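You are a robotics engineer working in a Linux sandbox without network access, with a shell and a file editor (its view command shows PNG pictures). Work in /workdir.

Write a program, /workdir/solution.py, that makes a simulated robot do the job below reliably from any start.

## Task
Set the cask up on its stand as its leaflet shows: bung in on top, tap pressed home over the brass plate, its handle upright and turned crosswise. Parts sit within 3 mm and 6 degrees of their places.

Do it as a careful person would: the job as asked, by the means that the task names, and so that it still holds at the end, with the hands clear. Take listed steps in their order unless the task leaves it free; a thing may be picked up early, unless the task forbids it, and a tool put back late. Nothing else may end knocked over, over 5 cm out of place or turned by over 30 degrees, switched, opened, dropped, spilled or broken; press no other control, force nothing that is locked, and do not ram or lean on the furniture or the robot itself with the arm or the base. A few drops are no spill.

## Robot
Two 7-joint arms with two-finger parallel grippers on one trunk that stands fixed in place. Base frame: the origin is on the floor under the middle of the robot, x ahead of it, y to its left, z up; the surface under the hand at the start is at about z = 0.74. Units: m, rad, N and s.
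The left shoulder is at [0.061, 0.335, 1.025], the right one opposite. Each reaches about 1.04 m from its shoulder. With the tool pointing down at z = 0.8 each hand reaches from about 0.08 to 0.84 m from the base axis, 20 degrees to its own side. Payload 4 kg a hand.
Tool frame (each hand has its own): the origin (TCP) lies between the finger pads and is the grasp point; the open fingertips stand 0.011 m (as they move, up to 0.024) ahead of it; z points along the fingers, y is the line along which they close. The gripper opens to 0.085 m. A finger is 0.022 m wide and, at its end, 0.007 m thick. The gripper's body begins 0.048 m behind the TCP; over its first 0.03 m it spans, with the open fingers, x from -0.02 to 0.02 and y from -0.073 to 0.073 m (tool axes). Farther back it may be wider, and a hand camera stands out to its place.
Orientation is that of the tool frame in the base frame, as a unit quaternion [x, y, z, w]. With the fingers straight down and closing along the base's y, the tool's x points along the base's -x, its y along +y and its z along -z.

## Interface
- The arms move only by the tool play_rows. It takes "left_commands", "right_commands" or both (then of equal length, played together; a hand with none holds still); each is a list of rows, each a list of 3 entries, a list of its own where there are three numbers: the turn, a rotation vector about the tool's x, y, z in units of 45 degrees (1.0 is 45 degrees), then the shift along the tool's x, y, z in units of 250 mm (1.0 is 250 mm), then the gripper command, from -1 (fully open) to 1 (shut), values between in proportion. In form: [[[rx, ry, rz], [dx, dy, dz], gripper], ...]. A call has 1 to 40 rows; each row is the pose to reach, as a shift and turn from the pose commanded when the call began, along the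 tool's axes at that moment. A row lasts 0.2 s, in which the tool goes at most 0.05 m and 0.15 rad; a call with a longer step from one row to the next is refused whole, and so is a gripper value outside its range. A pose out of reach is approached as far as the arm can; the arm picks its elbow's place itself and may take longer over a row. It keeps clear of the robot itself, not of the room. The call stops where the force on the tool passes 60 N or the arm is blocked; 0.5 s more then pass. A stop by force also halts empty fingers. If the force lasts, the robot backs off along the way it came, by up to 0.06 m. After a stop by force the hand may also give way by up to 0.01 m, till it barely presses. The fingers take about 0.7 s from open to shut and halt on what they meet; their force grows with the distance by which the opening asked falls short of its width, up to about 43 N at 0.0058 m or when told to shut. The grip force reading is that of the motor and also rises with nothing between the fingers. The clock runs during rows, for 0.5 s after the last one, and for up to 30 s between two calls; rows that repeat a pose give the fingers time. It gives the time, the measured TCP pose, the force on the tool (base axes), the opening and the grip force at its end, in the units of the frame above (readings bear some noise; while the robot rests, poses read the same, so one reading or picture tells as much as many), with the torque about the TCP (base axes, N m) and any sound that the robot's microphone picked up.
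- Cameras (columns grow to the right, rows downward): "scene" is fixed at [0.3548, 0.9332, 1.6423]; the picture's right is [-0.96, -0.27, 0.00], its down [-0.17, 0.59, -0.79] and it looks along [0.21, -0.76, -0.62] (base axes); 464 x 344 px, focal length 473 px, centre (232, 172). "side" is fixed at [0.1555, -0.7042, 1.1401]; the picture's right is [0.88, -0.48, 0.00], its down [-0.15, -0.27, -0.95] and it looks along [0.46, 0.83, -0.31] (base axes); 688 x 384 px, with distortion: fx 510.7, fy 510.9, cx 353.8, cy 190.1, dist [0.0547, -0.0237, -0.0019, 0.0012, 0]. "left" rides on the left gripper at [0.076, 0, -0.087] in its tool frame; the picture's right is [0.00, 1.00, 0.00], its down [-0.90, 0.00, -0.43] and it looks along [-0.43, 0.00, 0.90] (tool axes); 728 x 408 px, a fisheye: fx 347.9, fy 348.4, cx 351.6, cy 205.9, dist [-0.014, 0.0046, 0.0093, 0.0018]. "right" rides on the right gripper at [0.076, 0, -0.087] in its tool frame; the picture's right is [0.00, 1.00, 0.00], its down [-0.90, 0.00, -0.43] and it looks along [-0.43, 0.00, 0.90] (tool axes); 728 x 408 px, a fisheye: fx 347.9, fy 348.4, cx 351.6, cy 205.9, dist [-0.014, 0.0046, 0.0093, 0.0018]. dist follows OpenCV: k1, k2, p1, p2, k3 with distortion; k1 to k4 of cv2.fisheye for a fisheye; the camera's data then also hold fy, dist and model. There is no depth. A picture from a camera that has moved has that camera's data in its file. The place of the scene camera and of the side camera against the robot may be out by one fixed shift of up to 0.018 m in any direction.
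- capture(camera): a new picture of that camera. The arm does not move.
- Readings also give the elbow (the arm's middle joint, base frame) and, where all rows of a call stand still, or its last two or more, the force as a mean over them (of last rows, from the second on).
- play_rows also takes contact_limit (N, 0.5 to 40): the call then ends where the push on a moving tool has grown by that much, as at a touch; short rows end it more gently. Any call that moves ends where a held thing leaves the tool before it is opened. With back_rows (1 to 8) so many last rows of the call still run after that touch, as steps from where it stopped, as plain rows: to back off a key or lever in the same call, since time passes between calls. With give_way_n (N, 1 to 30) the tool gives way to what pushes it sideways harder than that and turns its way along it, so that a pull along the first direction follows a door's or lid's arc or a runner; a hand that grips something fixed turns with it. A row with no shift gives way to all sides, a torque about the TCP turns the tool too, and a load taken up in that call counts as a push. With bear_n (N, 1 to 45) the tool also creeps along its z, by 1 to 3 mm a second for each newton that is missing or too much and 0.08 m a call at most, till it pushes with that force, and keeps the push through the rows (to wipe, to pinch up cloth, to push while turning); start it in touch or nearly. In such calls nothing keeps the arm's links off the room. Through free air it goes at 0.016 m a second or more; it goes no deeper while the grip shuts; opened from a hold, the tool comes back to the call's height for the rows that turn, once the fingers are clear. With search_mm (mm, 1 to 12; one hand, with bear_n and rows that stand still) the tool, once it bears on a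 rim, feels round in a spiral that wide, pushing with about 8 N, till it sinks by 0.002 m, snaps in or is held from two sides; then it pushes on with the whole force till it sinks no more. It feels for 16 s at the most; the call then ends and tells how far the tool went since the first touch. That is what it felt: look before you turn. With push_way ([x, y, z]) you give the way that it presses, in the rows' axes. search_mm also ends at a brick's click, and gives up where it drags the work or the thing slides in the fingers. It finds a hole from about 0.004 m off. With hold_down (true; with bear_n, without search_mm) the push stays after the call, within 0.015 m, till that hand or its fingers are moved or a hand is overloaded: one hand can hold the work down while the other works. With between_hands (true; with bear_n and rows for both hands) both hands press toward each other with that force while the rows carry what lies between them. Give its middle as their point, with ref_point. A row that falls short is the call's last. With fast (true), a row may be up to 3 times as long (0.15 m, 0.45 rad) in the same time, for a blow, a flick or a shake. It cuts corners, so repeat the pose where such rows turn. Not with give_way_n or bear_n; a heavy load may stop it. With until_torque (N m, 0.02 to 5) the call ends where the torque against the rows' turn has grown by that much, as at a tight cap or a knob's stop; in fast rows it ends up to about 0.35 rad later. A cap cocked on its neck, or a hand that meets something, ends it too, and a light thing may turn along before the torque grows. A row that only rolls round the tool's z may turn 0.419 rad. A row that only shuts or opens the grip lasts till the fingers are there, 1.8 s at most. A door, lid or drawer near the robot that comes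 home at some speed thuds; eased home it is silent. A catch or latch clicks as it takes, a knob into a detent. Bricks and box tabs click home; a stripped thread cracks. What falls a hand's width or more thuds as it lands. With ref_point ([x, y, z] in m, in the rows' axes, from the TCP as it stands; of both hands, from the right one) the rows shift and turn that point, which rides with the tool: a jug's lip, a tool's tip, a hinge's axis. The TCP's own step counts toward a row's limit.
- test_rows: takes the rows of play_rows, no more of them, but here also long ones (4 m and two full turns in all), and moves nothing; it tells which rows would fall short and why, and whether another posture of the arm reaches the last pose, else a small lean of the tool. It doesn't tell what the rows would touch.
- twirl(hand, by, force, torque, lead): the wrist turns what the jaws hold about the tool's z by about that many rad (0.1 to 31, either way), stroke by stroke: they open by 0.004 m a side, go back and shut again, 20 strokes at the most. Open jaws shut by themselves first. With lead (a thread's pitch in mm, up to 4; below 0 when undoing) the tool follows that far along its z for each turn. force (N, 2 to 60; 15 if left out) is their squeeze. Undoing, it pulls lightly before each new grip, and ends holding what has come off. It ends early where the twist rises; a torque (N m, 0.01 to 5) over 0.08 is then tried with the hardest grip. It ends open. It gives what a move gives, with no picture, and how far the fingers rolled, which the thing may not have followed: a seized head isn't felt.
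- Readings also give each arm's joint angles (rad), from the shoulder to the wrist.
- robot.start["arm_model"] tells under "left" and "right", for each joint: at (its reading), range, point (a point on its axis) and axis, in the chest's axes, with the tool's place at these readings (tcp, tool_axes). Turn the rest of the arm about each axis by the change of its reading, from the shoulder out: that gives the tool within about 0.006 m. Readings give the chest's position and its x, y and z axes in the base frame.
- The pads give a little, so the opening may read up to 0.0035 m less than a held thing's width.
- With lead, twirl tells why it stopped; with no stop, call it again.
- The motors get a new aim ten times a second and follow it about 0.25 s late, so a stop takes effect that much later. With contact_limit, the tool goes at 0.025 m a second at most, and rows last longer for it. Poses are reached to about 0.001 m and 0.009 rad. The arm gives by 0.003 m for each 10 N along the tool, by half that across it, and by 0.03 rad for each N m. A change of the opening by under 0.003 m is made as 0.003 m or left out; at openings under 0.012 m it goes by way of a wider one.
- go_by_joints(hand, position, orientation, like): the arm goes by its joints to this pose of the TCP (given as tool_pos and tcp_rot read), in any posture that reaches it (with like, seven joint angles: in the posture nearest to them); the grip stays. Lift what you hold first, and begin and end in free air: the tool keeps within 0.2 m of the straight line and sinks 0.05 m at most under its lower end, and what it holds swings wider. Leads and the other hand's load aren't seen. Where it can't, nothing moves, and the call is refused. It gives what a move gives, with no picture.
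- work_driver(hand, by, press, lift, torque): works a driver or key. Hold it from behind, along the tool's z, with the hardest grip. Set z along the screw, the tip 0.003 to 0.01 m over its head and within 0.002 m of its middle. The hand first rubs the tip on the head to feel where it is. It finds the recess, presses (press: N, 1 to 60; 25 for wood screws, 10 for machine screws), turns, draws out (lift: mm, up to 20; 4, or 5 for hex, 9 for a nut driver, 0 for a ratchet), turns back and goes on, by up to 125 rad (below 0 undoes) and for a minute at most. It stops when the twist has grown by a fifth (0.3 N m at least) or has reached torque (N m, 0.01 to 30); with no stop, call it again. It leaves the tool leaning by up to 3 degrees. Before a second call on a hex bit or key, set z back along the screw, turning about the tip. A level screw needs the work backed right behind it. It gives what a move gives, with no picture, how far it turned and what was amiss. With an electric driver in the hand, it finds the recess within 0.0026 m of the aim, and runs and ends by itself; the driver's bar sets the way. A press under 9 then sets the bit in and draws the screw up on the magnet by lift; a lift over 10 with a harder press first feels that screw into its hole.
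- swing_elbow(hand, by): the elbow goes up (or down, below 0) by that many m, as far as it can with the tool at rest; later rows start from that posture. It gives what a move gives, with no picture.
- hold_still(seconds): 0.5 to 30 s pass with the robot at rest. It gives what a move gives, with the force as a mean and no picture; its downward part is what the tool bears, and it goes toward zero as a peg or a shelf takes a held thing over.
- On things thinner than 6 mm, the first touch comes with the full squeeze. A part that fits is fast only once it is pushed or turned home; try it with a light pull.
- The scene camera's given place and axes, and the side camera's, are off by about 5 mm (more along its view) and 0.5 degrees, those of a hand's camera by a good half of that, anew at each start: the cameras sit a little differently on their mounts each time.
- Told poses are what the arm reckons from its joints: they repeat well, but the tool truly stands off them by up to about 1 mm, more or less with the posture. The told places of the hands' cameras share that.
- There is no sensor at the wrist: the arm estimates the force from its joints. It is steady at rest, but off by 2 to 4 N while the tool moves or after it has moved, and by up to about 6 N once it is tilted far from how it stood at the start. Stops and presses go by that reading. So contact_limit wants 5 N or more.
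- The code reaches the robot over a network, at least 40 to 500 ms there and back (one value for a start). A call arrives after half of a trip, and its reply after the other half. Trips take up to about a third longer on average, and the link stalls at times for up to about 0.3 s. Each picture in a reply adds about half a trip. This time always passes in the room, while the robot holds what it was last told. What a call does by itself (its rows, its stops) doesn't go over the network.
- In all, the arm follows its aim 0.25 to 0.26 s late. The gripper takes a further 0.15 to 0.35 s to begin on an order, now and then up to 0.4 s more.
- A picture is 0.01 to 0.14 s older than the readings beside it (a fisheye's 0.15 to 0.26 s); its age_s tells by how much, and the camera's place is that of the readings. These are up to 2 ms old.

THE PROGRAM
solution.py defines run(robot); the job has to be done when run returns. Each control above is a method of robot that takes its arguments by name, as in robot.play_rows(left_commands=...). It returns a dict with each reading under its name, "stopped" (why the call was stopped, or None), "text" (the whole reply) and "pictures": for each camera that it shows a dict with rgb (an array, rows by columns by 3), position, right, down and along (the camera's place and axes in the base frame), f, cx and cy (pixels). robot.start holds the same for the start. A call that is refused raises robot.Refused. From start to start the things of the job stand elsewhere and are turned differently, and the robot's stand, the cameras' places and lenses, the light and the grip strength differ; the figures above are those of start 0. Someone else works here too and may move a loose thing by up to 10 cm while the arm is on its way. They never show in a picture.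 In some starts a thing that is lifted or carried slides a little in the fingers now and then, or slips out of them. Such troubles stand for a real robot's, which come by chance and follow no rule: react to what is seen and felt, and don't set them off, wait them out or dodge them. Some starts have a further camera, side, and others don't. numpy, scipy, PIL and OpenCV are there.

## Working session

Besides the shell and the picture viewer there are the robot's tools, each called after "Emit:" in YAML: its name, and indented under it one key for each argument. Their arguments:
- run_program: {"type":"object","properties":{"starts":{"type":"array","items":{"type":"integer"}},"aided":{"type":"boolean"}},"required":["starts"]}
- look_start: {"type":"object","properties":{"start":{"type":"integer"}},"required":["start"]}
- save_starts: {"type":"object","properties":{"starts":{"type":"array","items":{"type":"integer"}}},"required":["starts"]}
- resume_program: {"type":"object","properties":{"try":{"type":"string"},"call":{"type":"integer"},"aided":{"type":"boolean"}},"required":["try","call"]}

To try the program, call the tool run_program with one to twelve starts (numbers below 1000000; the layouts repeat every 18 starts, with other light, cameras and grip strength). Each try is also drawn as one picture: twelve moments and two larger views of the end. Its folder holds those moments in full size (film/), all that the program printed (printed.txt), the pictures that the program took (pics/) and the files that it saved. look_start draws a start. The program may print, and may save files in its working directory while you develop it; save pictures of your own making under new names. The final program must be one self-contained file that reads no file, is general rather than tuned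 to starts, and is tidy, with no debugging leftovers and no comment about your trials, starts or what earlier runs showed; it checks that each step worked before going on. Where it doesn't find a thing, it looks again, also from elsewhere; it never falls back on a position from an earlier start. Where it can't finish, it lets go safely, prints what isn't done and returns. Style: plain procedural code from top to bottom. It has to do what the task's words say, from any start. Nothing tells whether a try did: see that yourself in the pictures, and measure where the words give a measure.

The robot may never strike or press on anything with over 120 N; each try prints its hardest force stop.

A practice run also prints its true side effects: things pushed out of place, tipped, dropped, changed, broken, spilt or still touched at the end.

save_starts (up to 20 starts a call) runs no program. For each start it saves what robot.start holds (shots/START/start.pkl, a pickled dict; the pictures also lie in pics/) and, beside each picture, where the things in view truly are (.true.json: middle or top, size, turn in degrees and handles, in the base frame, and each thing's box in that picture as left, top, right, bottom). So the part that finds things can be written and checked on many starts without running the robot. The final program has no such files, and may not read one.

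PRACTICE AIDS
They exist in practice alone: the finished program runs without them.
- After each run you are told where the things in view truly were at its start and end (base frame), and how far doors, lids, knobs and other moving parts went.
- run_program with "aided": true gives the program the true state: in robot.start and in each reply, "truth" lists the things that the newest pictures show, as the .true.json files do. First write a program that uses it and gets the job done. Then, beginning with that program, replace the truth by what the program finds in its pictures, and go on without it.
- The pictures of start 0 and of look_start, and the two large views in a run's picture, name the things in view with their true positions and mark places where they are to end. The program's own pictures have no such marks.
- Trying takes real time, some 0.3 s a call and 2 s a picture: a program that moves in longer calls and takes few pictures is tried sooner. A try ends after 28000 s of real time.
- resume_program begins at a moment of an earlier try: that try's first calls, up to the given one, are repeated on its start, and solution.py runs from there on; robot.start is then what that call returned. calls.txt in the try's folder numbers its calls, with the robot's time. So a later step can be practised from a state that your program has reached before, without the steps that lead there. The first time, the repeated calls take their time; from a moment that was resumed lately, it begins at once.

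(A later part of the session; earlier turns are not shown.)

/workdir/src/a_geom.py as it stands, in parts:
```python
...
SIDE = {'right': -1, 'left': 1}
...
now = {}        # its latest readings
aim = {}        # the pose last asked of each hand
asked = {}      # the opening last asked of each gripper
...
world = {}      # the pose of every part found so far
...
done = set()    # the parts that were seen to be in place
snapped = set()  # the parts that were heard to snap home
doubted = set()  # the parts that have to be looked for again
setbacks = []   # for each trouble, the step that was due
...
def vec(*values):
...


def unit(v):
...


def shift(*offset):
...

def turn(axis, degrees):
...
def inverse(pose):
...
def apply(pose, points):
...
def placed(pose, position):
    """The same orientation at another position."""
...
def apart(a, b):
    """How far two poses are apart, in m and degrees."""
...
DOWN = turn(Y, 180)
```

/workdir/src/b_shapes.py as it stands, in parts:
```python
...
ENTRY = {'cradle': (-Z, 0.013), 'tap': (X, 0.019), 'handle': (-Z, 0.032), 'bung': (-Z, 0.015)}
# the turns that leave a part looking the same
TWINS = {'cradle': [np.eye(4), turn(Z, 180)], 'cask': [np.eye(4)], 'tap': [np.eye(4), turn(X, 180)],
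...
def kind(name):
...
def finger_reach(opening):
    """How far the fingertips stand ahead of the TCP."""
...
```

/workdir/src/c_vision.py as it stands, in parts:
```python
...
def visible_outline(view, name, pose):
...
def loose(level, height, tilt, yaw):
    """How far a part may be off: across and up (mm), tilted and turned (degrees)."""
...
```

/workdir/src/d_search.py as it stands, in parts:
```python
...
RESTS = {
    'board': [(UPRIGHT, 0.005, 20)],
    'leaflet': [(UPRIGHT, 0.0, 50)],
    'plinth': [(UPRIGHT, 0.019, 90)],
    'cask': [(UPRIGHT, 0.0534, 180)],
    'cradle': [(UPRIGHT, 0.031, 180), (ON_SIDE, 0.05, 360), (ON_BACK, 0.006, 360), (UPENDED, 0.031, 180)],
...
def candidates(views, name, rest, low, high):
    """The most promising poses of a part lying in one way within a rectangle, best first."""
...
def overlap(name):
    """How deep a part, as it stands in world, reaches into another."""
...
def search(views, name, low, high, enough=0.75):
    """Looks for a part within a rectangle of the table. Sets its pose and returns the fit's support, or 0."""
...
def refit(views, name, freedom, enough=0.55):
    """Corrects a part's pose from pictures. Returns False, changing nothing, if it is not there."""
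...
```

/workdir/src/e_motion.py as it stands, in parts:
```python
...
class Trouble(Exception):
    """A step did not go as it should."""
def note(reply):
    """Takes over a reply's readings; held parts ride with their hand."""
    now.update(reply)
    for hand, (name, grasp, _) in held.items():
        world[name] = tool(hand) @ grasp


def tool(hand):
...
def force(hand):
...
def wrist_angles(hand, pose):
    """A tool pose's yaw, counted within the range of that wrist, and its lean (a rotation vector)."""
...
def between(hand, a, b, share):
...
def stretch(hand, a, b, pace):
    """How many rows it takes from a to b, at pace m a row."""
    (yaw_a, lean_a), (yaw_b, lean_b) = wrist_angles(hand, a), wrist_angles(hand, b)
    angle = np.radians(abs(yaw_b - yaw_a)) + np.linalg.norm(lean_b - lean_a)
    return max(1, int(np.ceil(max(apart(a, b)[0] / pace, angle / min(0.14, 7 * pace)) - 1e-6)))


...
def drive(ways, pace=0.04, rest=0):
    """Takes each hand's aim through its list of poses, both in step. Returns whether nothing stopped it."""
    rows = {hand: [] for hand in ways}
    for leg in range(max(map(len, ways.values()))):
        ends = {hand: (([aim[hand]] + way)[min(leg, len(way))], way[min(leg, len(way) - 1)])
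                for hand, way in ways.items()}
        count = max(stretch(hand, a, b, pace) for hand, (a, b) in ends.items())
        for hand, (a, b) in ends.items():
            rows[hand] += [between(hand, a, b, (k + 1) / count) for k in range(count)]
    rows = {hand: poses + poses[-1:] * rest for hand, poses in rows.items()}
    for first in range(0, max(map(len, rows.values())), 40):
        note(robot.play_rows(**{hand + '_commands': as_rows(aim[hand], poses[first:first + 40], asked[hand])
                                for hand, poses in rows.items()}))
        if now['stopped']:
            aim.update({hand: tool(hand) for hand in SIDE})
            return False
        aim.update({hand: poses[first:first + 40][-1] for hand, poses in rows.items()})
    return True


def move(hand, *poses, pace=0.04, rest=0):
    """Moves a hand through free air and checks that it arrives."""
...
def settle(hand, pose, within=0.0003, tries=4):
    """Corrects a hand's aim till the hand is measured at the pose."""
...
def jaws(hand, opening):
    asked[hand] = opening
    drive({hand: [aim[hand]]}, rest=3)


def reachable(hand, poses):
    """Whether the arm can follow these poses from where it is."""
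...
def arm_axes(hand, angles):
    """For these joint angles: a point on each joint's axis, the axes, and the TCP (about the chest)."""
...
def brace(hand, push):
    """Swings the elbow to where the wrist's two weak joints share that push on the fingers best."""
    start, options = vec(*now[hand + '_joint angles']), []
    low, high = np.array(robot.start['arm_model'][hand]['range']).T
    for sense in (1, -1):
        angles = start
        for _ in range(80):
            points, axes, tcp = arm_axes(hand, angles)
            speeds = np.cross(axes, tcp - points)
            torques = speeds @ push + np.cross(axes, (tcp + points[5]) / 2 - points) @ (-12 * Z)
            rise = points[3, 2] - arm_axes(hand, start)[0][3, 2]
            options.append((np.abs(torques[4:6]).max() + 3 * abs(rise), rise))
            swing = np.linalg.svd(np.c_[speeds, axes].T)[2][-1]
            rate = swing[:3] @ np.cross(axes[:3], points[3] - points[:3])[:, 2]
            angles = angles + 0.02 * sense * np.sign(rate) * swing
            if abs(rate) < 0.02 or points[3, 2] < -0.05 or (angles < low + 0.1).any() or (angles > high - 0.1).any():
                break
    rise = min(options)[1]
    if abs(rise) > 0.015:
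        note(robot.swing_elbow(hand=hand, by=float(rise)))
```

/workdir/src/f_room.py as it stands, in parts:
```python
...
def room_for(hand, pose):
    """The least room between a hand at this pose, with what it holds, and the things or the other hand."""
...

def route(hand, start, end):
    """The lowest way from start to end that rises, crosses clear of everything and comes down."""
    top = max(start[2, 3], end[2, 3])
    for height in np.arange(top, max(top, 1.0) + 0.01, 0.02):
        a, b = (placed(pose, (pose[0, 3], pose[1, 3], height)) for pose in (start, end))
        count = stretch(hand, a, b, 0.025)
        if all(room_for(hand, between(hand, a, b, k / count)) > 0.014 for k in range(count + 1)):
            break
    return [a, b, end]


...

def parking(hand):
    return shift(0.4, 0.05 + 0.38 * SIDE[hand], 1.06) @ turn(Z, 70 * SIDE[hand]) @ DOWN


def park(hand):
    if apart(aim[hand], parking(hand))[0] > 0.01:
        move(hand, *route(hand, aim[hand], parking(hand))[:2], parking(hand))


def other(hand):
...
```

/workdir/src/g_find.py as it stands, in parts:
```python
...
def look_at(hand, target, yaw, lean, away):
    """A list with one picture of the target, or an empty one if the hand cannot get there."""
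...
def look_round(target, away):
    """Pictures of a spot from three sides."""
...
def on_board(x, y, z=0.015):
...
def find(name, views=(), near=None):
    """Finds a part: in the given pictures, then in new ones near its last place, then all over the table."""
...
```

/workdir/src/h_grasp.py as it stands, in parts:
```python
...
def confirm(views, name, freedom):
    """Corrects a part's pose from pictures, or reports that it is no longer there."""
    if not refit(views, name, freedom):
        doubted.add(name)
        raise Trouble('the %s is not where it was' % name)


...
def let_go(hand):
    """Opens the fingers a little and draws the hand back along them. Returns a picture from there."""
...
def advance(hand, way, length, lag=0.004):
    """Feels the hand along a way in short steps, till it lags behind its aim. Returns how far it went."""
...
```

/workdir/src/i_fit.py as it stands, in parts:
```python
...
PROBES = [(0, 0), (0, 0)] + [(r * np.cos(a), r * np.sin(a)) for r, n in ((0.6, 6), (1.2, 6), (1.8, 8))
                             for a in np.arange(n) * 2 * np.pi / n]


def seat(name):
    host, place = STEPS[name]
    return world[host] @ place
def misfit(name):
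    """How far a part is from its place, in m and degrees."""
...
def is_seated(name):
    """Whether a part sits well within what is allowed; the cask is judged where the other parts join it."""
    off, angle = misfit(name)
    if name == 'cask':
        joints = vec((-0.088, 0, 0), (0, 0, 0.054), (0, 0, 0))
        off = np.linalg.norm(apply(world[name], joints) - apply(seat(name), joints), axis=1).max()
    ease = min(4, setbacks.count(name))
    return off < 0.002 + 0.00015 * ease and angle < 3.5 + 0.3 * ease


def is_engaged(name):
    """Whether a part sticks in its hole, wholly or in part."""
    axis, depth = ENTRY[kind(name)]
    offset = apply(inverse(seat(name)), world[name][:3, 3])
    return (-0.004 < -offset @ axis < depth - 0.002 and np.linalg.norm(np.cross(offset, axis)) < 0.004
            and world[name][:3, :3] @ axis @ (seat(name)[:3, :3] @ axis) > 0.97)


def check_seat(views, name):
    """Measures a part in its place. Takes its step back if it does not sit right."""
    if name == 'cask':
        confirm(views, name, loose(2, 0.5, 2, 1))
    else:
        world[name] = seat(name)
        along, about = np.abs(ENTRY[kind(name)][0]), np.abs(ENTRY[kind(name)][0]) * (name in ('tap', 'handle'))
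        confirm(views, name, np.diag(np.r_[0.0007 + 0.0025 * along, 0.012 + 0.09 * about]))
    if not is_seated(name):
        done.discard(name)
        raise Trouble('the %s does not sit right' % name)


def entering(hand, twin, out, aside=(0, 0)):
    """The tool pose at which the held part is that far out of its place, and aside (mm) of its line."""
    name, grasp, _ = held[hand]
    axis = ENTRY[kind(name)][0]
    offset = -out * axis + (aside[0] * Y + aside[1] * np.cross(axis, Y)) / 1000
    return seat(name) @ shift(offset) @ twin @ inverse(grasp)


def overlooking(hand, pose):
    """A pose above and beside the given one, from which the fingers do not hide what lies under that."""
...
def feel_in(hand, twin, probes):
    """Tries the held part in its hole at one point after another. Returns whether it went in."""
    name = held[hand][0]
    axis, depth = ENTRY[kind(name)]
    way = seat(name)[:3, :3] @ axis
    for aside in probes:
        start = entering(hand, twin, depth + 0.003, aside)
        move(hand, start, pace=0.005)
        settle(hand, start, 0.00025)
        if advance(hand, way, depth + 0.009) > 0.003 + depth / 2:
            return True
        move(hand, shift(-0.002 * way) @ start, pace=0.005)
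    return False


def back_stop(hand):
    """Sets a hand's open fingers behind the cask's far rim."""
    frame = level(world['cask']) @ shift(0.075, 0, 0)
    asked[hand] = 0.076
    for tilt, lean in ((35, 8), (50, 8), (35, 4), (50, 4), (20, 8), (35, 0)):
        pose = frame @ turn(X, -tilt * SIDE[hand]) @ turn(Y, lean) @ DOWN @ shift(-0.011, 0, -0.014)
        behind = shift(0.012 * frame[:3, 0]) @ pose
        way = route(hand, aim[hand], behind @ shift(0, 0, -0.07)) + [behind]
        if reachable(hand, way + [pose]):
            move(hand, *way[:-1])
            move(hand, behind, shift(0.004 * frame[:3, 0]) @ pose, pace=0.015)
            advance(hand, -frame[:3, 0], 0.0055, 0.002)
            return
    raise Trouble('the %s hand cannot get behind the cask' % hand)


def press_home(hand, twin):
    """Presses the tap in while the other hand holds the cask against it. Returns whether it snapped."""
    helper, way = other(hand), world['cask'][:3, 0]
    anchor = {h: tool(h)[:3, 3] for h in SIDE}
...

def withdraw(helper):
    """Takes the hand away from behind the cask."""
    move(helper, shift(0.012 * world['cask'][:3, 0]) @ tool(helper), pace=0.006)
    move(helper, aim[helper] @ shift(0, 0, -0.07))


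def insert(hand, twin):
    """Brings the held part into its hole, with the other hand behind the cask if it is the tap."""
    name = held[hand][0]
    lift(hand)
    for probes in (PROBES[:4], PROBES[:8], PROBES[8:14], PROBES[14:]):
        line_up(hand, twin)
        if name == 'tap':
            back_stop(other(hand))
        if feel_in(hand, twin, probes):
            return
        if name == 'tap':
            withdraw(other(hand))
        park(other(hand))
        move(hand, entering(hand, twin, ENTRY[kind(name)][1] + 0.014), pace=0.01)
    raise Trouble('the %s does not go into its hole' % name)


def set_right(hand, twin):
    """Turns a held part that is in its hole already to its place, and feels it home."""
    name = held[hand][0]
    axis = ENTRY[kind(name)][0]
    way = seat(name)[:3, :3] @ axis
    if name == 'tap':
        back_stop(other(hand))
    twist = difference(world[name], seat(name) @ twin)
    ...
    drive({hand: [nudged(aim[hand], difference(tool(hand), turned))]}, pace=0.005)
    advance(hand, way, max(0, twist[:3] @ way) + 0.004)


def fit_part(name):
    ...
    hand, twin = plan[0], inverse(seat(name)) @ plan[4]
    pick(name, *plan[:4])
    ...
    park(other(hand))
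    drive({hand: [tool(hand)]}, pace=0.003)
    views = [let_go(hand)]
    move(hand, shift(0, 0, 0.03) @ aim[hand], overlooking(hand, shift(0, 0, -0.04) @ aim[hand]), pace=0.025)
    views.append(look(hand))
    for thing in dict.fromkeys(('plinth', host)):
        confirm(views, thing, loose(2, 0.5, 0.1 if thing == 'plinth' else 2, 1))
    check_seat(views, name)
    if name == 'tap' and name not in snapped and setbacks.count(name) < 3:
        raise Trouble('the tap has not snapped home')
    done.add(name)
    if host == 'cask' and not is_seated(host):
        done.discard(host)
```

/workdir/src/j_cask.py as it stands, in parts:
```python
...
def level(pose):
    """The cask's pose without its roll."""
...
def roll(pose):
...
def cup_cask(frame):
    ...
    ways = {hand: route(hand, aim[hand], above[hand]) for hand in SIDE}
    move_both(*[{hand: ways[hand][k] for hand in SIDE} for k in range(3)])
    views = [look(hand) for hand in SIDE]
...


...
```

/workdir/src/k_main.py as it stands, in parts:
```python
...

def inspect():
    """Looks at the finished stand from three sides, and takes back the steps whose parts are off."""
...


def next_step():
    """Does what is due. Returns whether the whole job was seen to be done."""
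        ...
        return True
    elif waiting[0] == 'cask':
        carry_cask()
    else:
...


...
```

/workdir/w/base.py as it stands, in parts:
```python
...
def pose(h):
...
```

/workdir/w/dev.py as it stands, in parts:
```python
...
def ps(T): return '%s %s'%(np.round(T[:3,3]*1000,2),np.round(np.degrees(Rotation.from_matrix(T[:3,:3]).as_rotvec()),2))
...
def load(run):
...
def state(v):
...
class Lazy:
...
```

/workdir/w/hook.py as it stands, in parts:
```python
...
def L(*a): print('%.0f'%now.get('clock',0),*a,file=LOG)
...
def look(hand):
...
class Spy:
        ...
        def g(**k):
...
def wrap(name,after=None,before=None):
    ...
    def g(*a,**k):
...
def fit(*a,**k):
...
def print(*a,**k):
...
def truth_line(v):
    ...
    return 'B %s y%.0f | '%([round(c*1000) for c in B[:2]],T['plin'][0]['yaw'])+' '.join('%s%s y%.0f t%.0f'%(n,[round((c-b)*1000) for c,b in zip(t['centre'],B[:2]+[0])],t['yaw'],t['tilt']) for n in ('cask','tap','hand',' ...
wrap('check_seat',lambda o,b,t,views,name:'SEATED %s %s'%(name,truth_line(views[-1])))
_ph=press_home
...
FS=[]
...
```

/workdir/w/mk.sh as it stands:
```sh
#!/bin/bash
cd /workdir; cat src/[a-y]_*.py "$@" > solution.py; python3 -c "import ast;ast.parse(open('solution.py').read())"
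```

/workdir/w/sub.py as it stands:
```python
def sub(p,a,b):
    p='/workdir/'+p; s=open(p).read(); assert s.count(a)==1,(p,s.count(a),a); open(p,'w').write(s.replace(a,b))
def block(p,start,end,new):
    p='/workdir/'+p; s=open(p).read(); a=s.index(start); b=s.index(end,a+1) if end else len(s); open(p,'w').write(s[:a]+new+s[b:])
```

```bash
cd /workdir; python3 - <<'E'
import pickle
s=pickle.load(open('shots/0/start.pkl','rb')); print([k for k in s]); print('snap' in s.get('text',''), len(s.get('text','')))
E
cp -r src src_022; python3 - <<'E'
exec(open('/workdir/w/sub.py').read())
# ---- routes that stay within reach
block('src/f_room.py','def route(hand','def parking(hand','''def ascent(hand, pose, height):
    """Two poses that lead from a pose up to that height: straight up, then inward where the arm is too short."""
    arm = apply(pose, -0.31 * Z) - (0.061, 0.335 * SIDE[hand], 1.025)
    reach, out, rise = max(0.72, np.linalg.norm(arm)), np.linalg.norm(arm[:2]), max(0, height - pose[2, 3])
    straight = np.clip(np.sqrt(max(0, reach ** 2 - out ** 2)) - arm[2], 0, rise)
    inward = max(0, out - np.sqrt(max(0, reach ** 2 - (arm[2] + rise) ** 2)))
    return [shift(0, 0, straight) @ pose, shift(*(-inward * unit(arm[:2])), rise) @ pose]


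def route(hand, start, end):
    """The lowest way from start to end that rises, crosses clear of everything and comes down."""
    top = max(start[2, 3], end[2, 3])
    for height in np.arange(top, max(top, 1.0) + 0.01, 0.02):
        up, down = ascent(hand, start, height), ascent(hand, end, height)[::-1]
        count = stretch(hand, up[1], down[0], 0.025)
        if all(room_for(hand, between(hand, up[1], down[0], k / count)) > 0.014 for k in range(count + 1)):
            break
    return up + down + [end]


def travel(hand, end, pace=0.04):
    """Takes a hand over the parts to a pose, by another posture of the arm if need be."""
    way = route(hand, aim[hand], end)
    if not reachable(hand, way):
        way = ascent(hand, aim[hand], 1.0) + [parking(hand)] + ascent(hand, end, 1.0)[::-1] + [end]
        if not reachable(hand, way):
            raise Trouble('the %s hand cannot get where it is needed' % hand)
    move(hand, *way, pace=pace)


''')
sub('src/f_room.py',"move(hand, *route(hand, aim[hand], parking(hand))[:2], parking(hand))","move(hand, *route(hand, aim[hand], parking(hand)))")
sub('src/j_cask.py',"for k in range(3)])","for k in range(len(ways['left']))])")
sub('src/e_motion.py',"""    for leg in range(max(map(len, ways.values()))):
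        ends = {hand: (([aim[hand]] + way)[min(leg, len(way))], way[min(leg, len(way) - 1)])
                for hand, way in ways.items()}
        count = max(stretch(hand, a, b, pace) for hand, (a, b) in ends.items())
        for hand, (a, b) in ends.items():
            rows[hand] += [between(hand, a, b, (k + 1) / count) for k in range(count)]
    rows = {hand: poses + poses[-1:] * rest for hand, poses in rows.items()}
""","""    for leg in range(max(map(len, ways.values()))):
        ends = {hand: (([aim[hand]] + way)[leg], way[leg]) for hand, way in ways.items()}
        count = max(stretch(hand, a, b, pace) for hand, (a, b) in ends.items())
        for hand, (a, b) in ends.items():
            rows[hand] += [between(hand, a, b, (k + 1) / count) for k in range(count)]
    rows = {hand: poses + ways[hand][-1:] * max(rest, not poses) for hand, poses in rows.items()}
""")
sub('src/e_motion.py',"    return max(1, int(np.ceil(max(apart(a, b)[0] / pace, angle / min(0.14, 7 * pace)) - 1e-6)))","    return int(np.ceil(max(apart(a, b)[0] / pace, angle / min(0.14, 7 * pace)) - 1e-6))")
sub('src/e_motion.py',"drive({hand: [aim[hand]]}, rest=3)","drive({hand: [aim[hand]]}, rest=4)")
sub('src/f_room.py',"count = stretch(hand, up[1], down[0], 0.025)","count = 1 + stretch(hand, up[1], down[0], 0.025)")
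sub('src/e_motion.py',"""    now.update(reply)
""","""    now.update(reply)
    if 'tap' in world and 'snap' in reply['text']:
        snapped.add('tap')
""")
sub('src/e_motion.py',"np.abs(torques[4:6]).max() + 3 * abs(rise)","max(7.5, *np.abs(torques[4:6])) + 3 * abs(rise)")
E
grep -n "stretch(" src/*.py
```

```text
['stopped', 'text', 'clock', 'left_tool_pos', 'left_tcp_rot', 'left_wrist_force', 'left_ft_torque', 'left_width', 'left_gripper_force', 'left_joint angles', 'left_elbow', 'right_tool_pos', 'right_tcp_rot', 'right_wrist_force', 'right_ft_torque', 'right_width', 'right_gripper_force', 'right_joint angles', 'right_elbow', 'chest position', 'chest axes', 'pictures', 'arm_model']
False 711
src/e_motion.py:46:def stretch(hand, a, b, pace):
src/e_motion.py:64:        count = max(stretch(hand, a, b, pace) for hand, (a, b) in ends.items())
src/e_motion.py:107:        count = 1 + stretch(hand, a, b, 0.1) // 10
src/f_room.py:63:        count = 1 + stretch(hand, up[1], down[0], 0.025)
```

```bash
cd /workdir; python3 - <<'E'
exec(open('/workdir/w/sub.py').read())
block('src/d_search.py','def search(views','def find_roll','''def search(views, name, low, high, enough=0.75, askew=False):
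    """Looks for a part within a rectangle of the table. Sets its pose and returns the fit's support, or 0.

    With askew, it may also lie propped against something.
    """
    before = world.pop(name, None)
    best, best_pose = 0.5, None
    groups = [[rest] for rest in RESTS[kind(name)]]
    if askew and name != 'cask':
        groups += [[(turn(axis, angle) @ orientation, height + 0.003, 360) for axis in (X, Y) for angle in (20, -20)]
                   for orientation, height, _ in RESTS[kind(name)]]
    for group in groups if views else ():
        found = [one for rest in group for one in candidates(views, name, rest, low, high)]
        found = sorted(found, key=lambda one: -one[0])[:8]
        for score, world[name] in found:
            if score > 0.7 * found[0][0]:
                support = fit(views, {name: loose(5, 0.3, 0.3, 8)}, (6, 4, 3, 2))[name] if len(group) == 1 else 0
                if support < enough:
                    support = fit(views, {name: loose(4, 3, 8, 8)}, (6, 4, 3, 2, 2))[name] - 0.03
                if support > best and overlap(name) < 0.004:
                    best, best_pose = support, world[name]
        world.pop(name, None)
        if best > enough:
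            break
    if best_pose is not None or before is not None:
        world[name] = before if best_pose is None else best_pose
    return best if best_pose is not None else 0


''')
block('src/g_find.py','def look_round(','def on_board','''def look_round(target, away):
    """Pictures of a spot from three sides, as far as the arms reach."""
    nearer = next(iter(held), 'right' if target[1] < world['board'][1, 3] + 0.1 else 'left')
    views = []
    for hand in (nearer, other(nearer)):
        for yaw, lean in sorted(((15, 5), (95, 0), (175, -15)),
                                key=lambda v: abs(v[0] - abs(wrist_angles(hand, aim[hand])[0]))):
            views += look_at(hand, target, yaw * SIDE[hand], lean, away)
        if len(views) > 1:
            break
    return views


''')
block('src/g_find.py','def find(name','def find_board','''def find(name, views=(), near=None):
    """Finds a part: in the given pictures, then in new ones near its last place, then all over the table."""
    spots = [on_board(x, y) for x, y in ((0, -0.26), (0, 0.26), (0, 0), (0.15, -0.42), (0.15, 0.42))]
    if near is not None:
        spots = [near] + sorted(spots, key=lambda spot: np.linalg.norm(spot - near))
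    best = 0, world.get(name)
    for spot in spots:
        views = list(views) or look_round(vec(*spot[:2], 0.77), 0.32)
        support = search(views, name, spot - (0.24, 0.17, 0), spot + (0.24, 0.17, 0))
        if support < 0.72 and spot is near:
            level_pose, level_support = world.get(name), support
            support = search(views, name, spot - 0.06, spot + 0.06, askew=True)
            if support < level_support:
                world[name], support = level_pose, level_support
        if 0 < support < 0.72:
            middle = world[name][:3, 3]
            views = look_round(middle, 0.22)
            support = search(views, name, middle - 0.025, middle + 0.025, askew=True)
        if support > best[0]:
            best = support, world[name]
        if support > 0.72:
            if name == 'cask':
                refit(views, name, loose(3, 1, 5, 3))
            return
        views = ()
    if best[1] is not None:
        world[name] = best[1]
    if best[0] < 0.6:
        raise Trouble('the %s is nowhere to be seen' % name)


''')
E
cat > w/t15.py <<'E'
exec(open('/workdir/w/dev.py').read())
V=Lazy('022_start1'); vs=[V[n] for n in (20,21,22)]; state(vs[-1]); name='second cradle'
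near=world[name][:3,3].copy(); t=time.time()
print(search(vs,name,near-0.06,near+0.06,askew=True),ps(world[name]),time.time()-t)
E
python3 w/t15.py
```

```text
0.93672025 [ 480.75 -198.12  780.62] [-27.25  -0.11 177.87] 2.4422945976257324
```

```bash
cd /workdir; python3 - <<'E'
exec(open('/workdir/w/sub.py').read())
sub('src/g_find.py',"""            level_pose, level_support = world.get(name), support
            support = search(views, name, spot - 0.06, spot + 0.06, askew=True)
            if support < level_support:
                world[name], support = level_pose, level_support
""","""            support = search(views, name, spot - 0.06, spot + 0.06, askew=True) or support
""")
p='src/i_fit.py'
sub(p,"""                             for a in np.arange(n) * 2 * np.pi / n]
""","""                             for a in np.arange(n) * 2 * np.pi / n]
# how a part is felt in: from what depth it is surely in its hole, the lag allowed, the aim past its place
FEEL = {'cradle': (0.0065, 0.004, 0.006), 'tap': (0.0095, 0.004, 0.006),
        'handle': (0.012, 0.0018, -0.0005), 'bung': (0.0045, 0.003, 0.002)}
""")
sub(p,"""    off, angle = misfit(name)
    if name == 'cask':""","""    off, angle = misfit(name)
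    if name in snapped:
        return is_engaged(name)
    if name == 'cask':""")
block(p,'def check_seat(','def entering(','''def awaits_press(name):
    """Whether this is the tap or the bung, sticking in its hole and turned as it should be."""
    if name not in ('tap', 'bung') or name in done or not is_engaged(name):
        return False
    return name == 'bung' or name in snapped or abs((roll(inverse(seat(name)) @ world[name]) + 90) % 180 - 90) < 3


def measure_in_place(views, name):
    """Measures a part that should be in its hole; it cannot be deeper in than its place."""
    world[name], axis = seat(name), ENTRY[kind(name)][0]
    about = np.abs(axis) * (name in ('tap', 'handle'))
    confirm(views, name, np.diag(np.r_[0.0007 + 0.0025 * np.abs(axis), 0.015 + 0.09 * about]))
    beyond = apply(inverse(seat(name)), world[name][:3, 3]) @ axis
    world[name] = shift(-max(0, beyond) * seat(name)[:3, :3] @ axis) @ world[name]


def check_seat(name):
    """Takes a part's step back if it does not sit right."""
    if not is_seated(name):
        done.discard(name)
        raise Trouble('the %s does not sit right' % name)


def inspect():
    """Looks at the cask from three sides, and takes back the step of a part that is off."""
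    views = look_round(world['cask'][:3, 3] - 0.04 * world['cask'][:3, 0], 0.24)
    confirm(views, 'plinth', loose(2, 0.5, 0.1, 1))
    confirm(views, 'cask', loose(3, 0.5, 2, 1))
    fitted = [name for name in ('tap', 'handle', 'bung') if name in done]
    for name in fitted:
        measure_in_place(views, name)
    for name in fitted + ['cask']:
        check_seat(name)


''')
sub(p,"""    axis, depth = ENTRY[kind(name)]
    way = seat(name)[:3, :3] @ axis
    for aside in probes:""","""    (axis, depth), (sure, lag, past) = ENTRY[kind(name)], FEEL[kind(name)]
    way = seat(name)[:3, :3] @ axis
    for aside in probes:""")
sub(p,"if advance(hand, way, depth + 0.009) > 0.003 + depth / 2:","if advance(hand, way, 0.003 + depth + past, lag) > 0.003 + sure:")
block(p,'def back_stop(','def withdraw(','''def back_stop(hand):
    """Sets a hand's open fingers behind the cask's far rim."""
    frame = level(world['cask']) @ shift(0.075, 0, 0)
    way, tilts = frame[:3, 0], np.roll((35, 50, 20), -setbacks.count('tap'))
    asked[hand] = 0.076
    for lean, tilt in product((8, 4, 0), tilts):
        pose = frame @ turn(X, -tilt * SIDE[hand]) @ turn(Y, lean) @ DOWN @ shift(-0.011, 0, -0.014)
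        behind = shift(0.012 * way) @ pose
        above = route(hand, aim[hand], behind @ shift(0, 0, -0.07))
        if reachable(hand, above + [behind, pose]):
            move(hand, *above)
            brace(hand, 45 * way)
            move(hand, behind, shift(0.004 * way) @ pose, pace=0.015)
            advance(hand, -way, 0.005, 0.002)
            return
    raise Trouble('the %s hand cannot get behind the cask' % hand)


''')
sub(p,"""    advance(hand, way, max(0, twist[:3] @ way) + 0.004)
""","""    _, lag, past = FEEL[name]
    advance(hand, way, max(0.001, twist[:3] @ way + past), lag)
""")
block(p,"    if name == 'tap':\n        if press_home",None,'''    drive({hand: [tool(hand)]}, pace=0.003)
    if name == 'tap':
        withdraw(other(hand))
    park(other(hand))
    views = [let_go(hand)]
    move(hand, shift(0, 0, 0.03) @ aim[hand], overlooking(hand, shift(0, 0, -0.04) @ aim[hand]), pace=0.025)
    views.append(look(hand))
    for thing in ['plinth'] + ['cask'] * ('cask' in done) + ['tap'] * (name == 'handle'):
        confirm(views, thing, loose(2, 0.5, 0.1 if thing == 'plinth' else 2, 1))
    measure_in_place(views, name)
    if not awaits_press(name):
        check_seat(name)
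        if name != 'tap':
            done.add(name)


# ---------------------------------------------------------------- pressing home

def squeeze_tap():
    """Closes both hands in on the tap and the cask, about the cask's place, till the tap snaps or they can no more."""
    way = level(world['cask'])[:3, 0]
    anchor = {hand: tool(hand)[:3, 3] for hand in SIDE}
    middle = apply(seat('cask'), -0.0155 * X)
    for _ in range(26):
        places = {hand: tool(hand)[:3, 3] for hand in SIDE}
        common = np.clip(0.6 * (middle - (places['left'] + places['right']) / 2) @ way, -0.001, 0.001)
        steps = {}
        for hand, side in SIDE.items():
            off = anchor[hand] - places[hand]
            steps[hand] = [shift(0.6 * (off - (off @ way) * way) + (common - 0.002 * side) * way) @ aim[hand]]
        moving = drive(steps, pace=0.001)
        if 'tap' in snapped or not moving or -force('right') @ way > 52 or (places['left'] - places['right']) @ way < 0.195:
            break
    drive({hand: [tool(hand)] for hand in SIDE}, pace=0.003)


def press_tap():
    """Presses the tap home with the right hand's shut fingers while the left holds the cask against it."""
    frame = placed(level(world['cask']), apply(world['tap'], -0.029 * X))
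    way = frame[:3, 0]
    asked['right'] = 0.002
    for tilt in np.roll((45, 35, 55), -(setbacks.count('tap') // 2)):
        pose = frame @ turn(X, tilt) @ DOWN @ shift(0.011, 0, -0.008)
        before = shift(-0.012 * way) @ pose
        if reachable('right', [before @ shift(0, 0, -0.06), before, pose]):
            break
    park('left')
    travel('right', before @ shift(0, 0, -0.06))
    brace('right', -45 * way)
    confirm([look('right')], 'tap', loose(1.5, 1.5, 1, 1))
    if np.linalg.norm(apply(world['tap'], -0.029 * X) - frame[:3, 3]) > 0.005:
        doubted.update(('cask', 'tap'))
        raise Trouble('the tap is not where it was')
    back_stop('left')
    move('right', before, pace=0.015)
    settle('right', shift(-0.004 * way) @ pose, 0.0005)
    advance('right', way, 0.012, 0.003)
    squeeze_tap()
    move('right', shift(-0.012 * way) @ tool('right'), pace=0.006)
    withdraw('left')
    move('right', aim['right'] @ shift(0, 0, -0.07))
    world['cask'] = placed(world['cask'], seat('cask')[:3, 3])
    if 'tap' not in snapped and setbacks.count('tap') < 5:
        doubted.update(('cask', 'tap'))
        raise Trouble('the tap has not snapped home')
    done.add('tap')
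    inspect()


def press_bung():
    """Presses the bung home with a hand's shut fingers."""
    hand = min(SIDE, key=lambda h: apart(aim[h], world['bung'])[0])
    top = apply(world['bung'], 0.0148 * Z)
    pose = shift(top + finger_reach(0) * Z) @ turn(Z, 20 * SIDE[hand]) @ DOWN
    asked[hand] = 0.002
    park(other(hand))
    travel(hand, shift(0, 0, 0.03) @ pose)
    move(hand, shift(0, 0, 0.004) @ pose, pace=0.01)
    advance(hand, -Z, 0.045, min(0.02, 0.009 + 0.004 * setbacks.count('bung')))
    move(hand, shift(0, 0, 0.04) @ pose, pace=0.008)
    done.add('bung')
''')
block('src/k_main.py','def inspect():','def next_step','')
sub('src/k_main.py',"""    elif waiting[0] == 'cask':
""","""    elif awaits_press('tap'):
        press_tap()
    elif awaits_press('bung'):
        press_bung()
    elif waiting[0] == 'cask':
""")
sub('src/h_grasp.py','''    """Corrects a part's pose from pictures, or reports that it is no longer there."""
    if not refit(views, name, freedom):
''','''    """Corrects a part's pose from pictures, or reports that it is no longer where they should show it."""
    if not refit(views, name, freedom) and sum(len(visible_outline(v, name, world[name])[0]) for v in views) > 20:
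''')
# hook
s=open('/workdir/w/hook.py').read()
a=s.index("wrap('check_seat'"); b=s.index('FS=[]')
s=s[:a]+'''wrap('measure_in_place',lambda o,b,t,views,name:'SEATED %s %s'%(name,truth_line(views[-1])))
_ph=squeeze_tap
def capy(hand,d):
    P,A_,tcp=arm_axes(hand,vec(*now[hand+'_joint angles'])); u=np.cross(A_,tcp-P)@d; g=np.cross(A_,(tcp+P[5])/2-P)@(-12*Z)
    return [round((9-np.sign(u[i])*g[i])/(abs(u[i])+1e-3)) for i in (4,5)]
def squeeze_tap():
    FS.clear(); c=capy('right',-X),capy('left',X); _ph(); L('PRESS snap',bool(snapped),'forces',FS[-5:],'cap',c)
'''+s[b:]
open('/workdir/w/hook.py','w').write(s)
E
grep -n "check_seat\|def level\|def roll" src/*.py; sed -n '/^def fit_part/,/^# ---/p' src/i_fit.py
```

```text
src/i_fit.py:62:def check_seat(name):
src/i_fit.py:78:        check_seat(name)
src/i_fit.py:236:        check_seat(name)
src/j_cask.py:5:def level(pose):
src/j_cask.py:10:def roll(pose):
def fit_part(name):
    """Takes a part and puts it into its place, or sets it right where it is in its hole already."""
    host, engaged = STEPS[name][0], name in ('tap', 'handle') and is_engaged(name)
    goals = [seat(name) @ twin for twin in TWINS[kind(name)]]
    if engaged:
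        goals = [min(goals, key=lambda goal: apart(goal, world[name])[1])]
    plan = choose_grasp(name, goals, 90 if kind(name) == 'cradle' else 5)
    if not plan and engaged:
        doubted.update((host, name))
        raise Trouble('there is no way to take the %s' % name)
    if not plan:
        set_aside(name)
        return
    hand, twin = plan[0], inverse(seat(name)) @ plan[4]
    pick(name, *plan[:4])
    (set_right if engaged else insert)(hand, twin)
    drive({hand: [tool(hand)]}, pace=0.003)
    if name == 'tap':
        withdraw(other(hand))
    park(other(hand))
    views = [let_go(hand)]
    move(hand, shift(0, 0, 0.03) @ aim[hand], overlooking(hand, shift(0, 0, -0.04) @ aim[hand]), pace=0.025)
    views.append(look(hand))
    for thing in ['plinth'] + ['cask'] * ('cask' in done) + ['tap'] * (name == 'handle'):
        confirm(views, thing, loose(2, 0.5, 0.1 if thing == 'plinth' else 2, 1))
    measure_in_place(views, name)
    if not awaits_press(name):
        check_seat(name)
        if name != 'tap':
            done.add(name)


# ---------------------------------------------------------------- pressing home
```

```bash
cd /workdir; python3 - <<'E'
exec(open('/workdir/w/sub.py').read())
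p='src/i_fit.py'
sub(p,"""    if not awaits_press(name):
        check_seat(name)
        if name != 'tap':
            done.add(name)
""","""    if name not in PRESSED:
        check_seat(name)
        done.add(name)
    elif not awaits_press(name):
        raise Trouble('the %s is not well in its hole' % name)
""")
sub(p,"""    if name not in ('tap', 'bung') or name in done or not is_engaged(name):
        return False
    return name == 'bung' or name in snapped or abs((roll(inverse(seat(name)) @ world[name]) + 90) % 180 - 90) < 3
""","""    if name in done or not is_engaged(name):
        return False
    turned = abs((roll(inverse(seat(name)) @ world[name]) + 90) % 180 - 90)
    return name == 'bung' or name in snapped or turned < 3 + 0.4 * min(4, setbacks.count(name))
""")
sub(p,"Whether this is the tap or the bung, sticking in its hole and turned as it should be.","Whether the tap or the bung sticks in its hole, turned as it should be, and is still to be pressed.")
sub(p,"""    confirm([look('right')], 'tap', loose(1.5, 1.5, 1, 1))
    if np.linalg.norm(apply(world['tap'], -0.029 * X) - frame[:3, 3]) > 0.005:
        doubted.update(('cask', 'tap'))
        raise Trouble('the tap is not where it was')
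""","")
sub(p,"asked['right'] = 0.002","asked['right'] = 0")
sub(p,"asked[hand] = 0.002","asked[hand] = 0")
sub('src/b_shapes.py',"# the turns that leave","PRESSED = ('tap', 'bung')\n# the turns that leave")
E
w/mk.sh w/hook.py; python3 -m pyflakes solution.py 2>/dev/null | head
```

```text
(no output)
```

Emit:
run_program:
  starts: [0,1,2,3,7,8]
  aided: true

```text
start 0: the program ran to its end; ended at 622 s after 502 calls; force stops 0; side effects: none; picture: runs/026_start0/film.png
truly, at the start (base frame, m): cask cradle middle [0.589, -0.2, 0.781], turned -90.0 degrees; cask cradle middle [0.664, -0.2, 0.781], turned -90.0 degrees; small oak cask middle [0.559, 0.22, 0.803], turned -90.0 degrees; tap handle middle [0.421, 0.03, 0.775], turned -105.0 degrees; wooden bung middle [0.603, -0.286, 0.765], turned 48.0 degrees; wooden cask tap middle [0.47, -0.16, 0.761], turned -90.0 degrees; cask plinth middle [0.559, 0.0, 0.759], turned -90.0 degrees; cask work board middle [0.559, 0.0, 0.756], turned -90.0 degrees
truly, at the end (base frame, m): cask cradle middle [0.549, 0.002, 0.786], turned -90.0 degrees; cask cradle middle [0.629, 0.002, 0.786], turned -90.0 degrees; small oak cask middle [0.588, 0.002, 0.848], turned -90.0 degrees; tap handle middle [0.501, 0.002, 0.852], turned -91.0 degrees; wooden bung middle [0.588, 0.002, 0.902], turned 49.0 degrees; wooden cask tap middle [0.51, 0.002, 0.848], turned -90.0 degrees
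Trying again: the right arm was stopped: stopped in row 11 (right hand): the held thing left the tool; the commanded pose is now the measured one
Trying again: the cask does not sit right
Trying again: the right arm was stopped: stopped in row 13 (right hand): the held thing left the tool; the commanded pose is now the measured one
The cask is set up.
622 s robot, 581 s real, done 6 setbacks ['tap', 'cask', 'bung']

start 1: the program ran to its end; ended at 537 s after 407 calls; force stops 0; side effects: none; picture: runs/026_start1/film.png
truly, at the start (base frame, m): cask cradle middle [0.489, -0.2, 0.781], turned -90.0 degrees; cask cradle middle [0.564, -0.2, 0.781], turned -90.0 degrees; small oak cask middle [0.459, 0.22, 0.803], turned -90.0 degrees; tap handle middle [0.478, -0.32, 0.775], turned -168.0 degrees; wooden bung middle [0.472, -0.116, 0.765], turned -151.0 degrees; wooden cask tap middle [0.37, -0.16, 0.761], turned -90.0 degrees; cask plinth middle [0.459, 0.0, 0.759], turned -90.0 degrees; cask work board middle [0.459, 0.0, 0.756], turned -90.0 degrees; cask leaflet middle [0.775, 0.044, 0.873], turned -82.0 degrees
truly, at the end (base frame, m): cask cradle middle [0.448, 0.002, 0.786], turned -90.0 degrees; cask cradle middle [0.528, 0.002, 0.786], turned -90.0 degrees; small oak cask middle [0.488, 0.002, 0.848], turned -90.0 degrees; tap handle middle [0.401, 0.001, 0.852], turned -91.0 degrees; wooden bung middle [0.487, 0.0, 0.902], turned -26.0 degrees; wooden cask tap middle [0.41, 0.002, 0.848], turned -90.0 degrees; chocolate carton middle [0.384, 0.745, 0.75], turned -90.0 degrees
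Trying again: the tap is not where it was
The cask is set up.
537 s robot, 520 s real, done 6 setbacks ['tap']

start 2: the program ran to its end; ended at 686 s after 570 calls; force stops 0; side effects: none; picture: runs/026_start2/film.png
truly, at the start (base frame, m): cask cradle middle [0.489, -0.15, 0.781], turned -90.0 degrees; cask cradle middle [0.564, -0.15, 0.781], turned -90.0 degrees; small oak cask middle [0.459, 0.27, 0.803], turned -90.0 degrees; tap handle middle [0.397, -0.345, 0.765], turned 135.0 degrees; wooden bung middle [0.446, -0.26, 0.765], turned 144.0 degrees; wooden cask tap middle [0.37, -0.11, 0.761], turned -90.0 degrees; cask leaflet middle [0.748, 0.17, 0.873], turned -92.0 degrees; cask plinth middle [0.459, 0.05, 0.759], turned -90.0 degrees; cask work board middle [0.459, 0.05, 0.756], turned -90.0 degrees
truly, at the end (base frame, m): cask cradle middle [0.448, 0.052, 0.786], turned -90.0 degrees; cask cradle middle [0.528, 0.051, 0.786], turned -90.0 degrees; small oak cask middle [0.488, 0.051, 0.848], turned -91.0 degrees; tap handle middle [0.401, 0.052, 0.852], turned -90.0 degrees; wooden bung middle [0.488, 0.052, 0.902], turned -127.0 degrees; wooden cask tap middle [0.41, 0.052, 0.848], turned -91.0 degrees
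Trying again: the right arm was stopped: stopped in row 4 (right hand): the held thing left the tool; the commanded pose is now the measured one
Trying again: the right arm was stopped: stopped in row 1 (right hand): the held thing left the tool; the commanded pose is now the measured one
Trying again: the cask does not sit right
Trying again: the cask does not sit right
The cask is set up.
686 s robot, 662 s real, done 6 setbacks ['second cradle', 'second cradle', 'cask', 'cask']

start 3: the program ran to its end; ended at 660 s after 510 calls; force stops 0; side effects: none; picture: runs/026_start3/film.png
truly, at the start (base frame, m): cask cradle middle [0.539, -0.15, 0.781], turned -90.0 degrees; cask cradle middle [0.614, -0.15, 0.781], turned -90.0 degrees; small oak cask middle [0.509, 0.27, 0.803], turned -90.0 degrees; tap handle middle [0.543, -0.302, 0.775], turned -5.0 degrees; wooden bung middle [0.596, -0.27, 0.765], turned 85.0 degrees; wooden cask tap middle [0.42, -0.11, 0.761], turned -90.0 degrees; cask plinth middle [0.509, 0.05, 0.759], turned -90.0 degrees; cask work board middle [0.509, 0.05, 0.756], turned -90.0 degrees
truly, at the end (base frame, m): cask cradle middle [0.499, 0.051, 0.786], turned -90.0 degrees; cask cradle middle [0.579, 0.051, 0.786], turned -90.0 degrees; small oak cask middle [0.539, 0.051, 0.848], turned -90.0 degrees; tap handle middle [0.452, 0.051, 0.852], turned 89.0 degrees; wooden bung middle [0.539, 0.051, 0.902], turned 131.0 degrees; wooden cask tap middle [0.461, 0.051, 0.848], turned -90.0 degrees
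Trying again: the cask does not lie right yet
Trying again: the cask does not sit right
The cask is set up.
660 s robot, 645 s real, done 6 setbacks ['cask', 'cask']

start 7: the program ran to its end; ended at 618 s after 579 calls; force stops 0; side effects: none; picture: runs/026_start7/film.png
truly, at the start (base frame, m): cask cradle middle [0.539, -0.15, 0.781], turned -90.0 degrees; cask cradle middle [0.614, -0.15, 0.781], turned -90.0 degrees; small oak cask middle [0.509, 0.27, 0.803], turned -90.0 degrees; tap handle middle [0.554, -0.23, 0.775], turned 157.0 degrees; wooden bung middle [0.345, -0.153, 0.765], turned 37.0 degrees; wooden cask tap middle [0.42, -0.11, 0.761], turned -90.0 degrees; cask plinth middle [0.509, 0.05, 0.759], turned -90.0 degrees; cask work board middle [0.509, 0.05, 0.756], turned -90.0 degrees; cask leaflet middle [0.842, -0.033, 0.873], turned -81.0 degrees
truly, at the end (base frame, m): cask cradle middle [0.499, 0.052, 0.786], turned -90.0 degrees; cask cradle middle [0.579, 0.052, 0.786], turned -90.0 degrees; small oak cask middle [0.541, 0.052, 0.848], turned -90.0 degrees; tap handle middle [0.454, 0.052, 0.852], turned -90.0 degrees; wooden bung middle [0.54, 0.052, 0.905], turned 82.0 degrees; wooden cask tap middle [0.463, 0.052, 0.848], turned -90.0 degrees
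Trying again: the right arm was stopped: stopped in row 4 (right hand): the held thing left the tool; the commanded pose is now the measured one
Trying again: the cask does not lie right yet
Trying again: the cask does not lie right yet
Trying again: the cask does not lie right yet
The cask is set up.
618 s robot, 620 s real, done 6 setbacks ['first cradle', 'cask', 'cask', 'cask']

start 8: the program ran to its end; ended at 384 s after 438 calls; force stops 0; side effects: cask key is still touched; picture: runs/026_start8/film.png
truly, at the start (base frame, m): cask cradle middle [0.489, -0.1, 0.781], turned -90.0 degrees; cask cradle middle [0.564, -0.1, 0.781], turned -90.0 degrees; small oak cask middle [0.459, 0.32, 0.803], turned -90.0 degrees; tap handle middle [0.594, 0.061, 0.775], turned 59.0 degrees; wooden bung middle [0.558, -0.203, 0.765], turned 123.0 degrees; wooden cask tap middle [0.37, -0.06, 0.761], turned -90.0 degrees; cask plinth middle [0.459, 0.1, 0.759], turned -90.0 degrees; cask work board middle [0.459, 0.1, 0.756], turned -90.0 degrees; cask leaflet middle [0.831, 0.17, 0.873], turned -104.0 degrees
truly, at the end (base frame, m): cask cradle middle [0.449, 0.102, 0.786], turned -90.0 degrees; cask cradle middle [0.529, 0.102, 0.786], turned -90.0 degrees; small oak cask middle [0.49, 0.102, 0.848], turned -90.0 degrees; tap handle middle [0.582, 0.031, 1.008], turned 59.0 degrees; wooden bung middle [0.558, -0.203, 0.765], turned 123.0 degrees; wooden cask tap middle [0.412, 0.102, 0.848], turned -90.0 degrees; cask plinth middle [0.459, 0.101, 0.759], turned -90.0 degrees; cask work board middle [0.459, 0.1, 0.756], turned -90.0 degrees; cask leaflet middle [0.831, 0.17, 0.873], turned -104.0 degrees
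Trying again: the right hand cannot get where it is needed
Trying again: there is no place to put the handle down
Trying again: there is no place to put the handle down
Trying again: there is no place to put the handle down
Trying again: there is no place to put the handle down
Trying again: there is no place to put the handle down
Trying again: there is no place to put the handle down
Trying again: there is no place to put the handle down
Trying again: there is no place to put the handle down
Trying again: there is no place to put the handle down
there is no place to put the handle down
the right hand did not reach its pose
Not done: handle, bung, last check
384 s robot, 456 s real, done 4 setbacks ['handle', 'handle', 'handle', 'handle', 'handle', 'handle', 'handle', 'handle', 'handle', 'handle']
```

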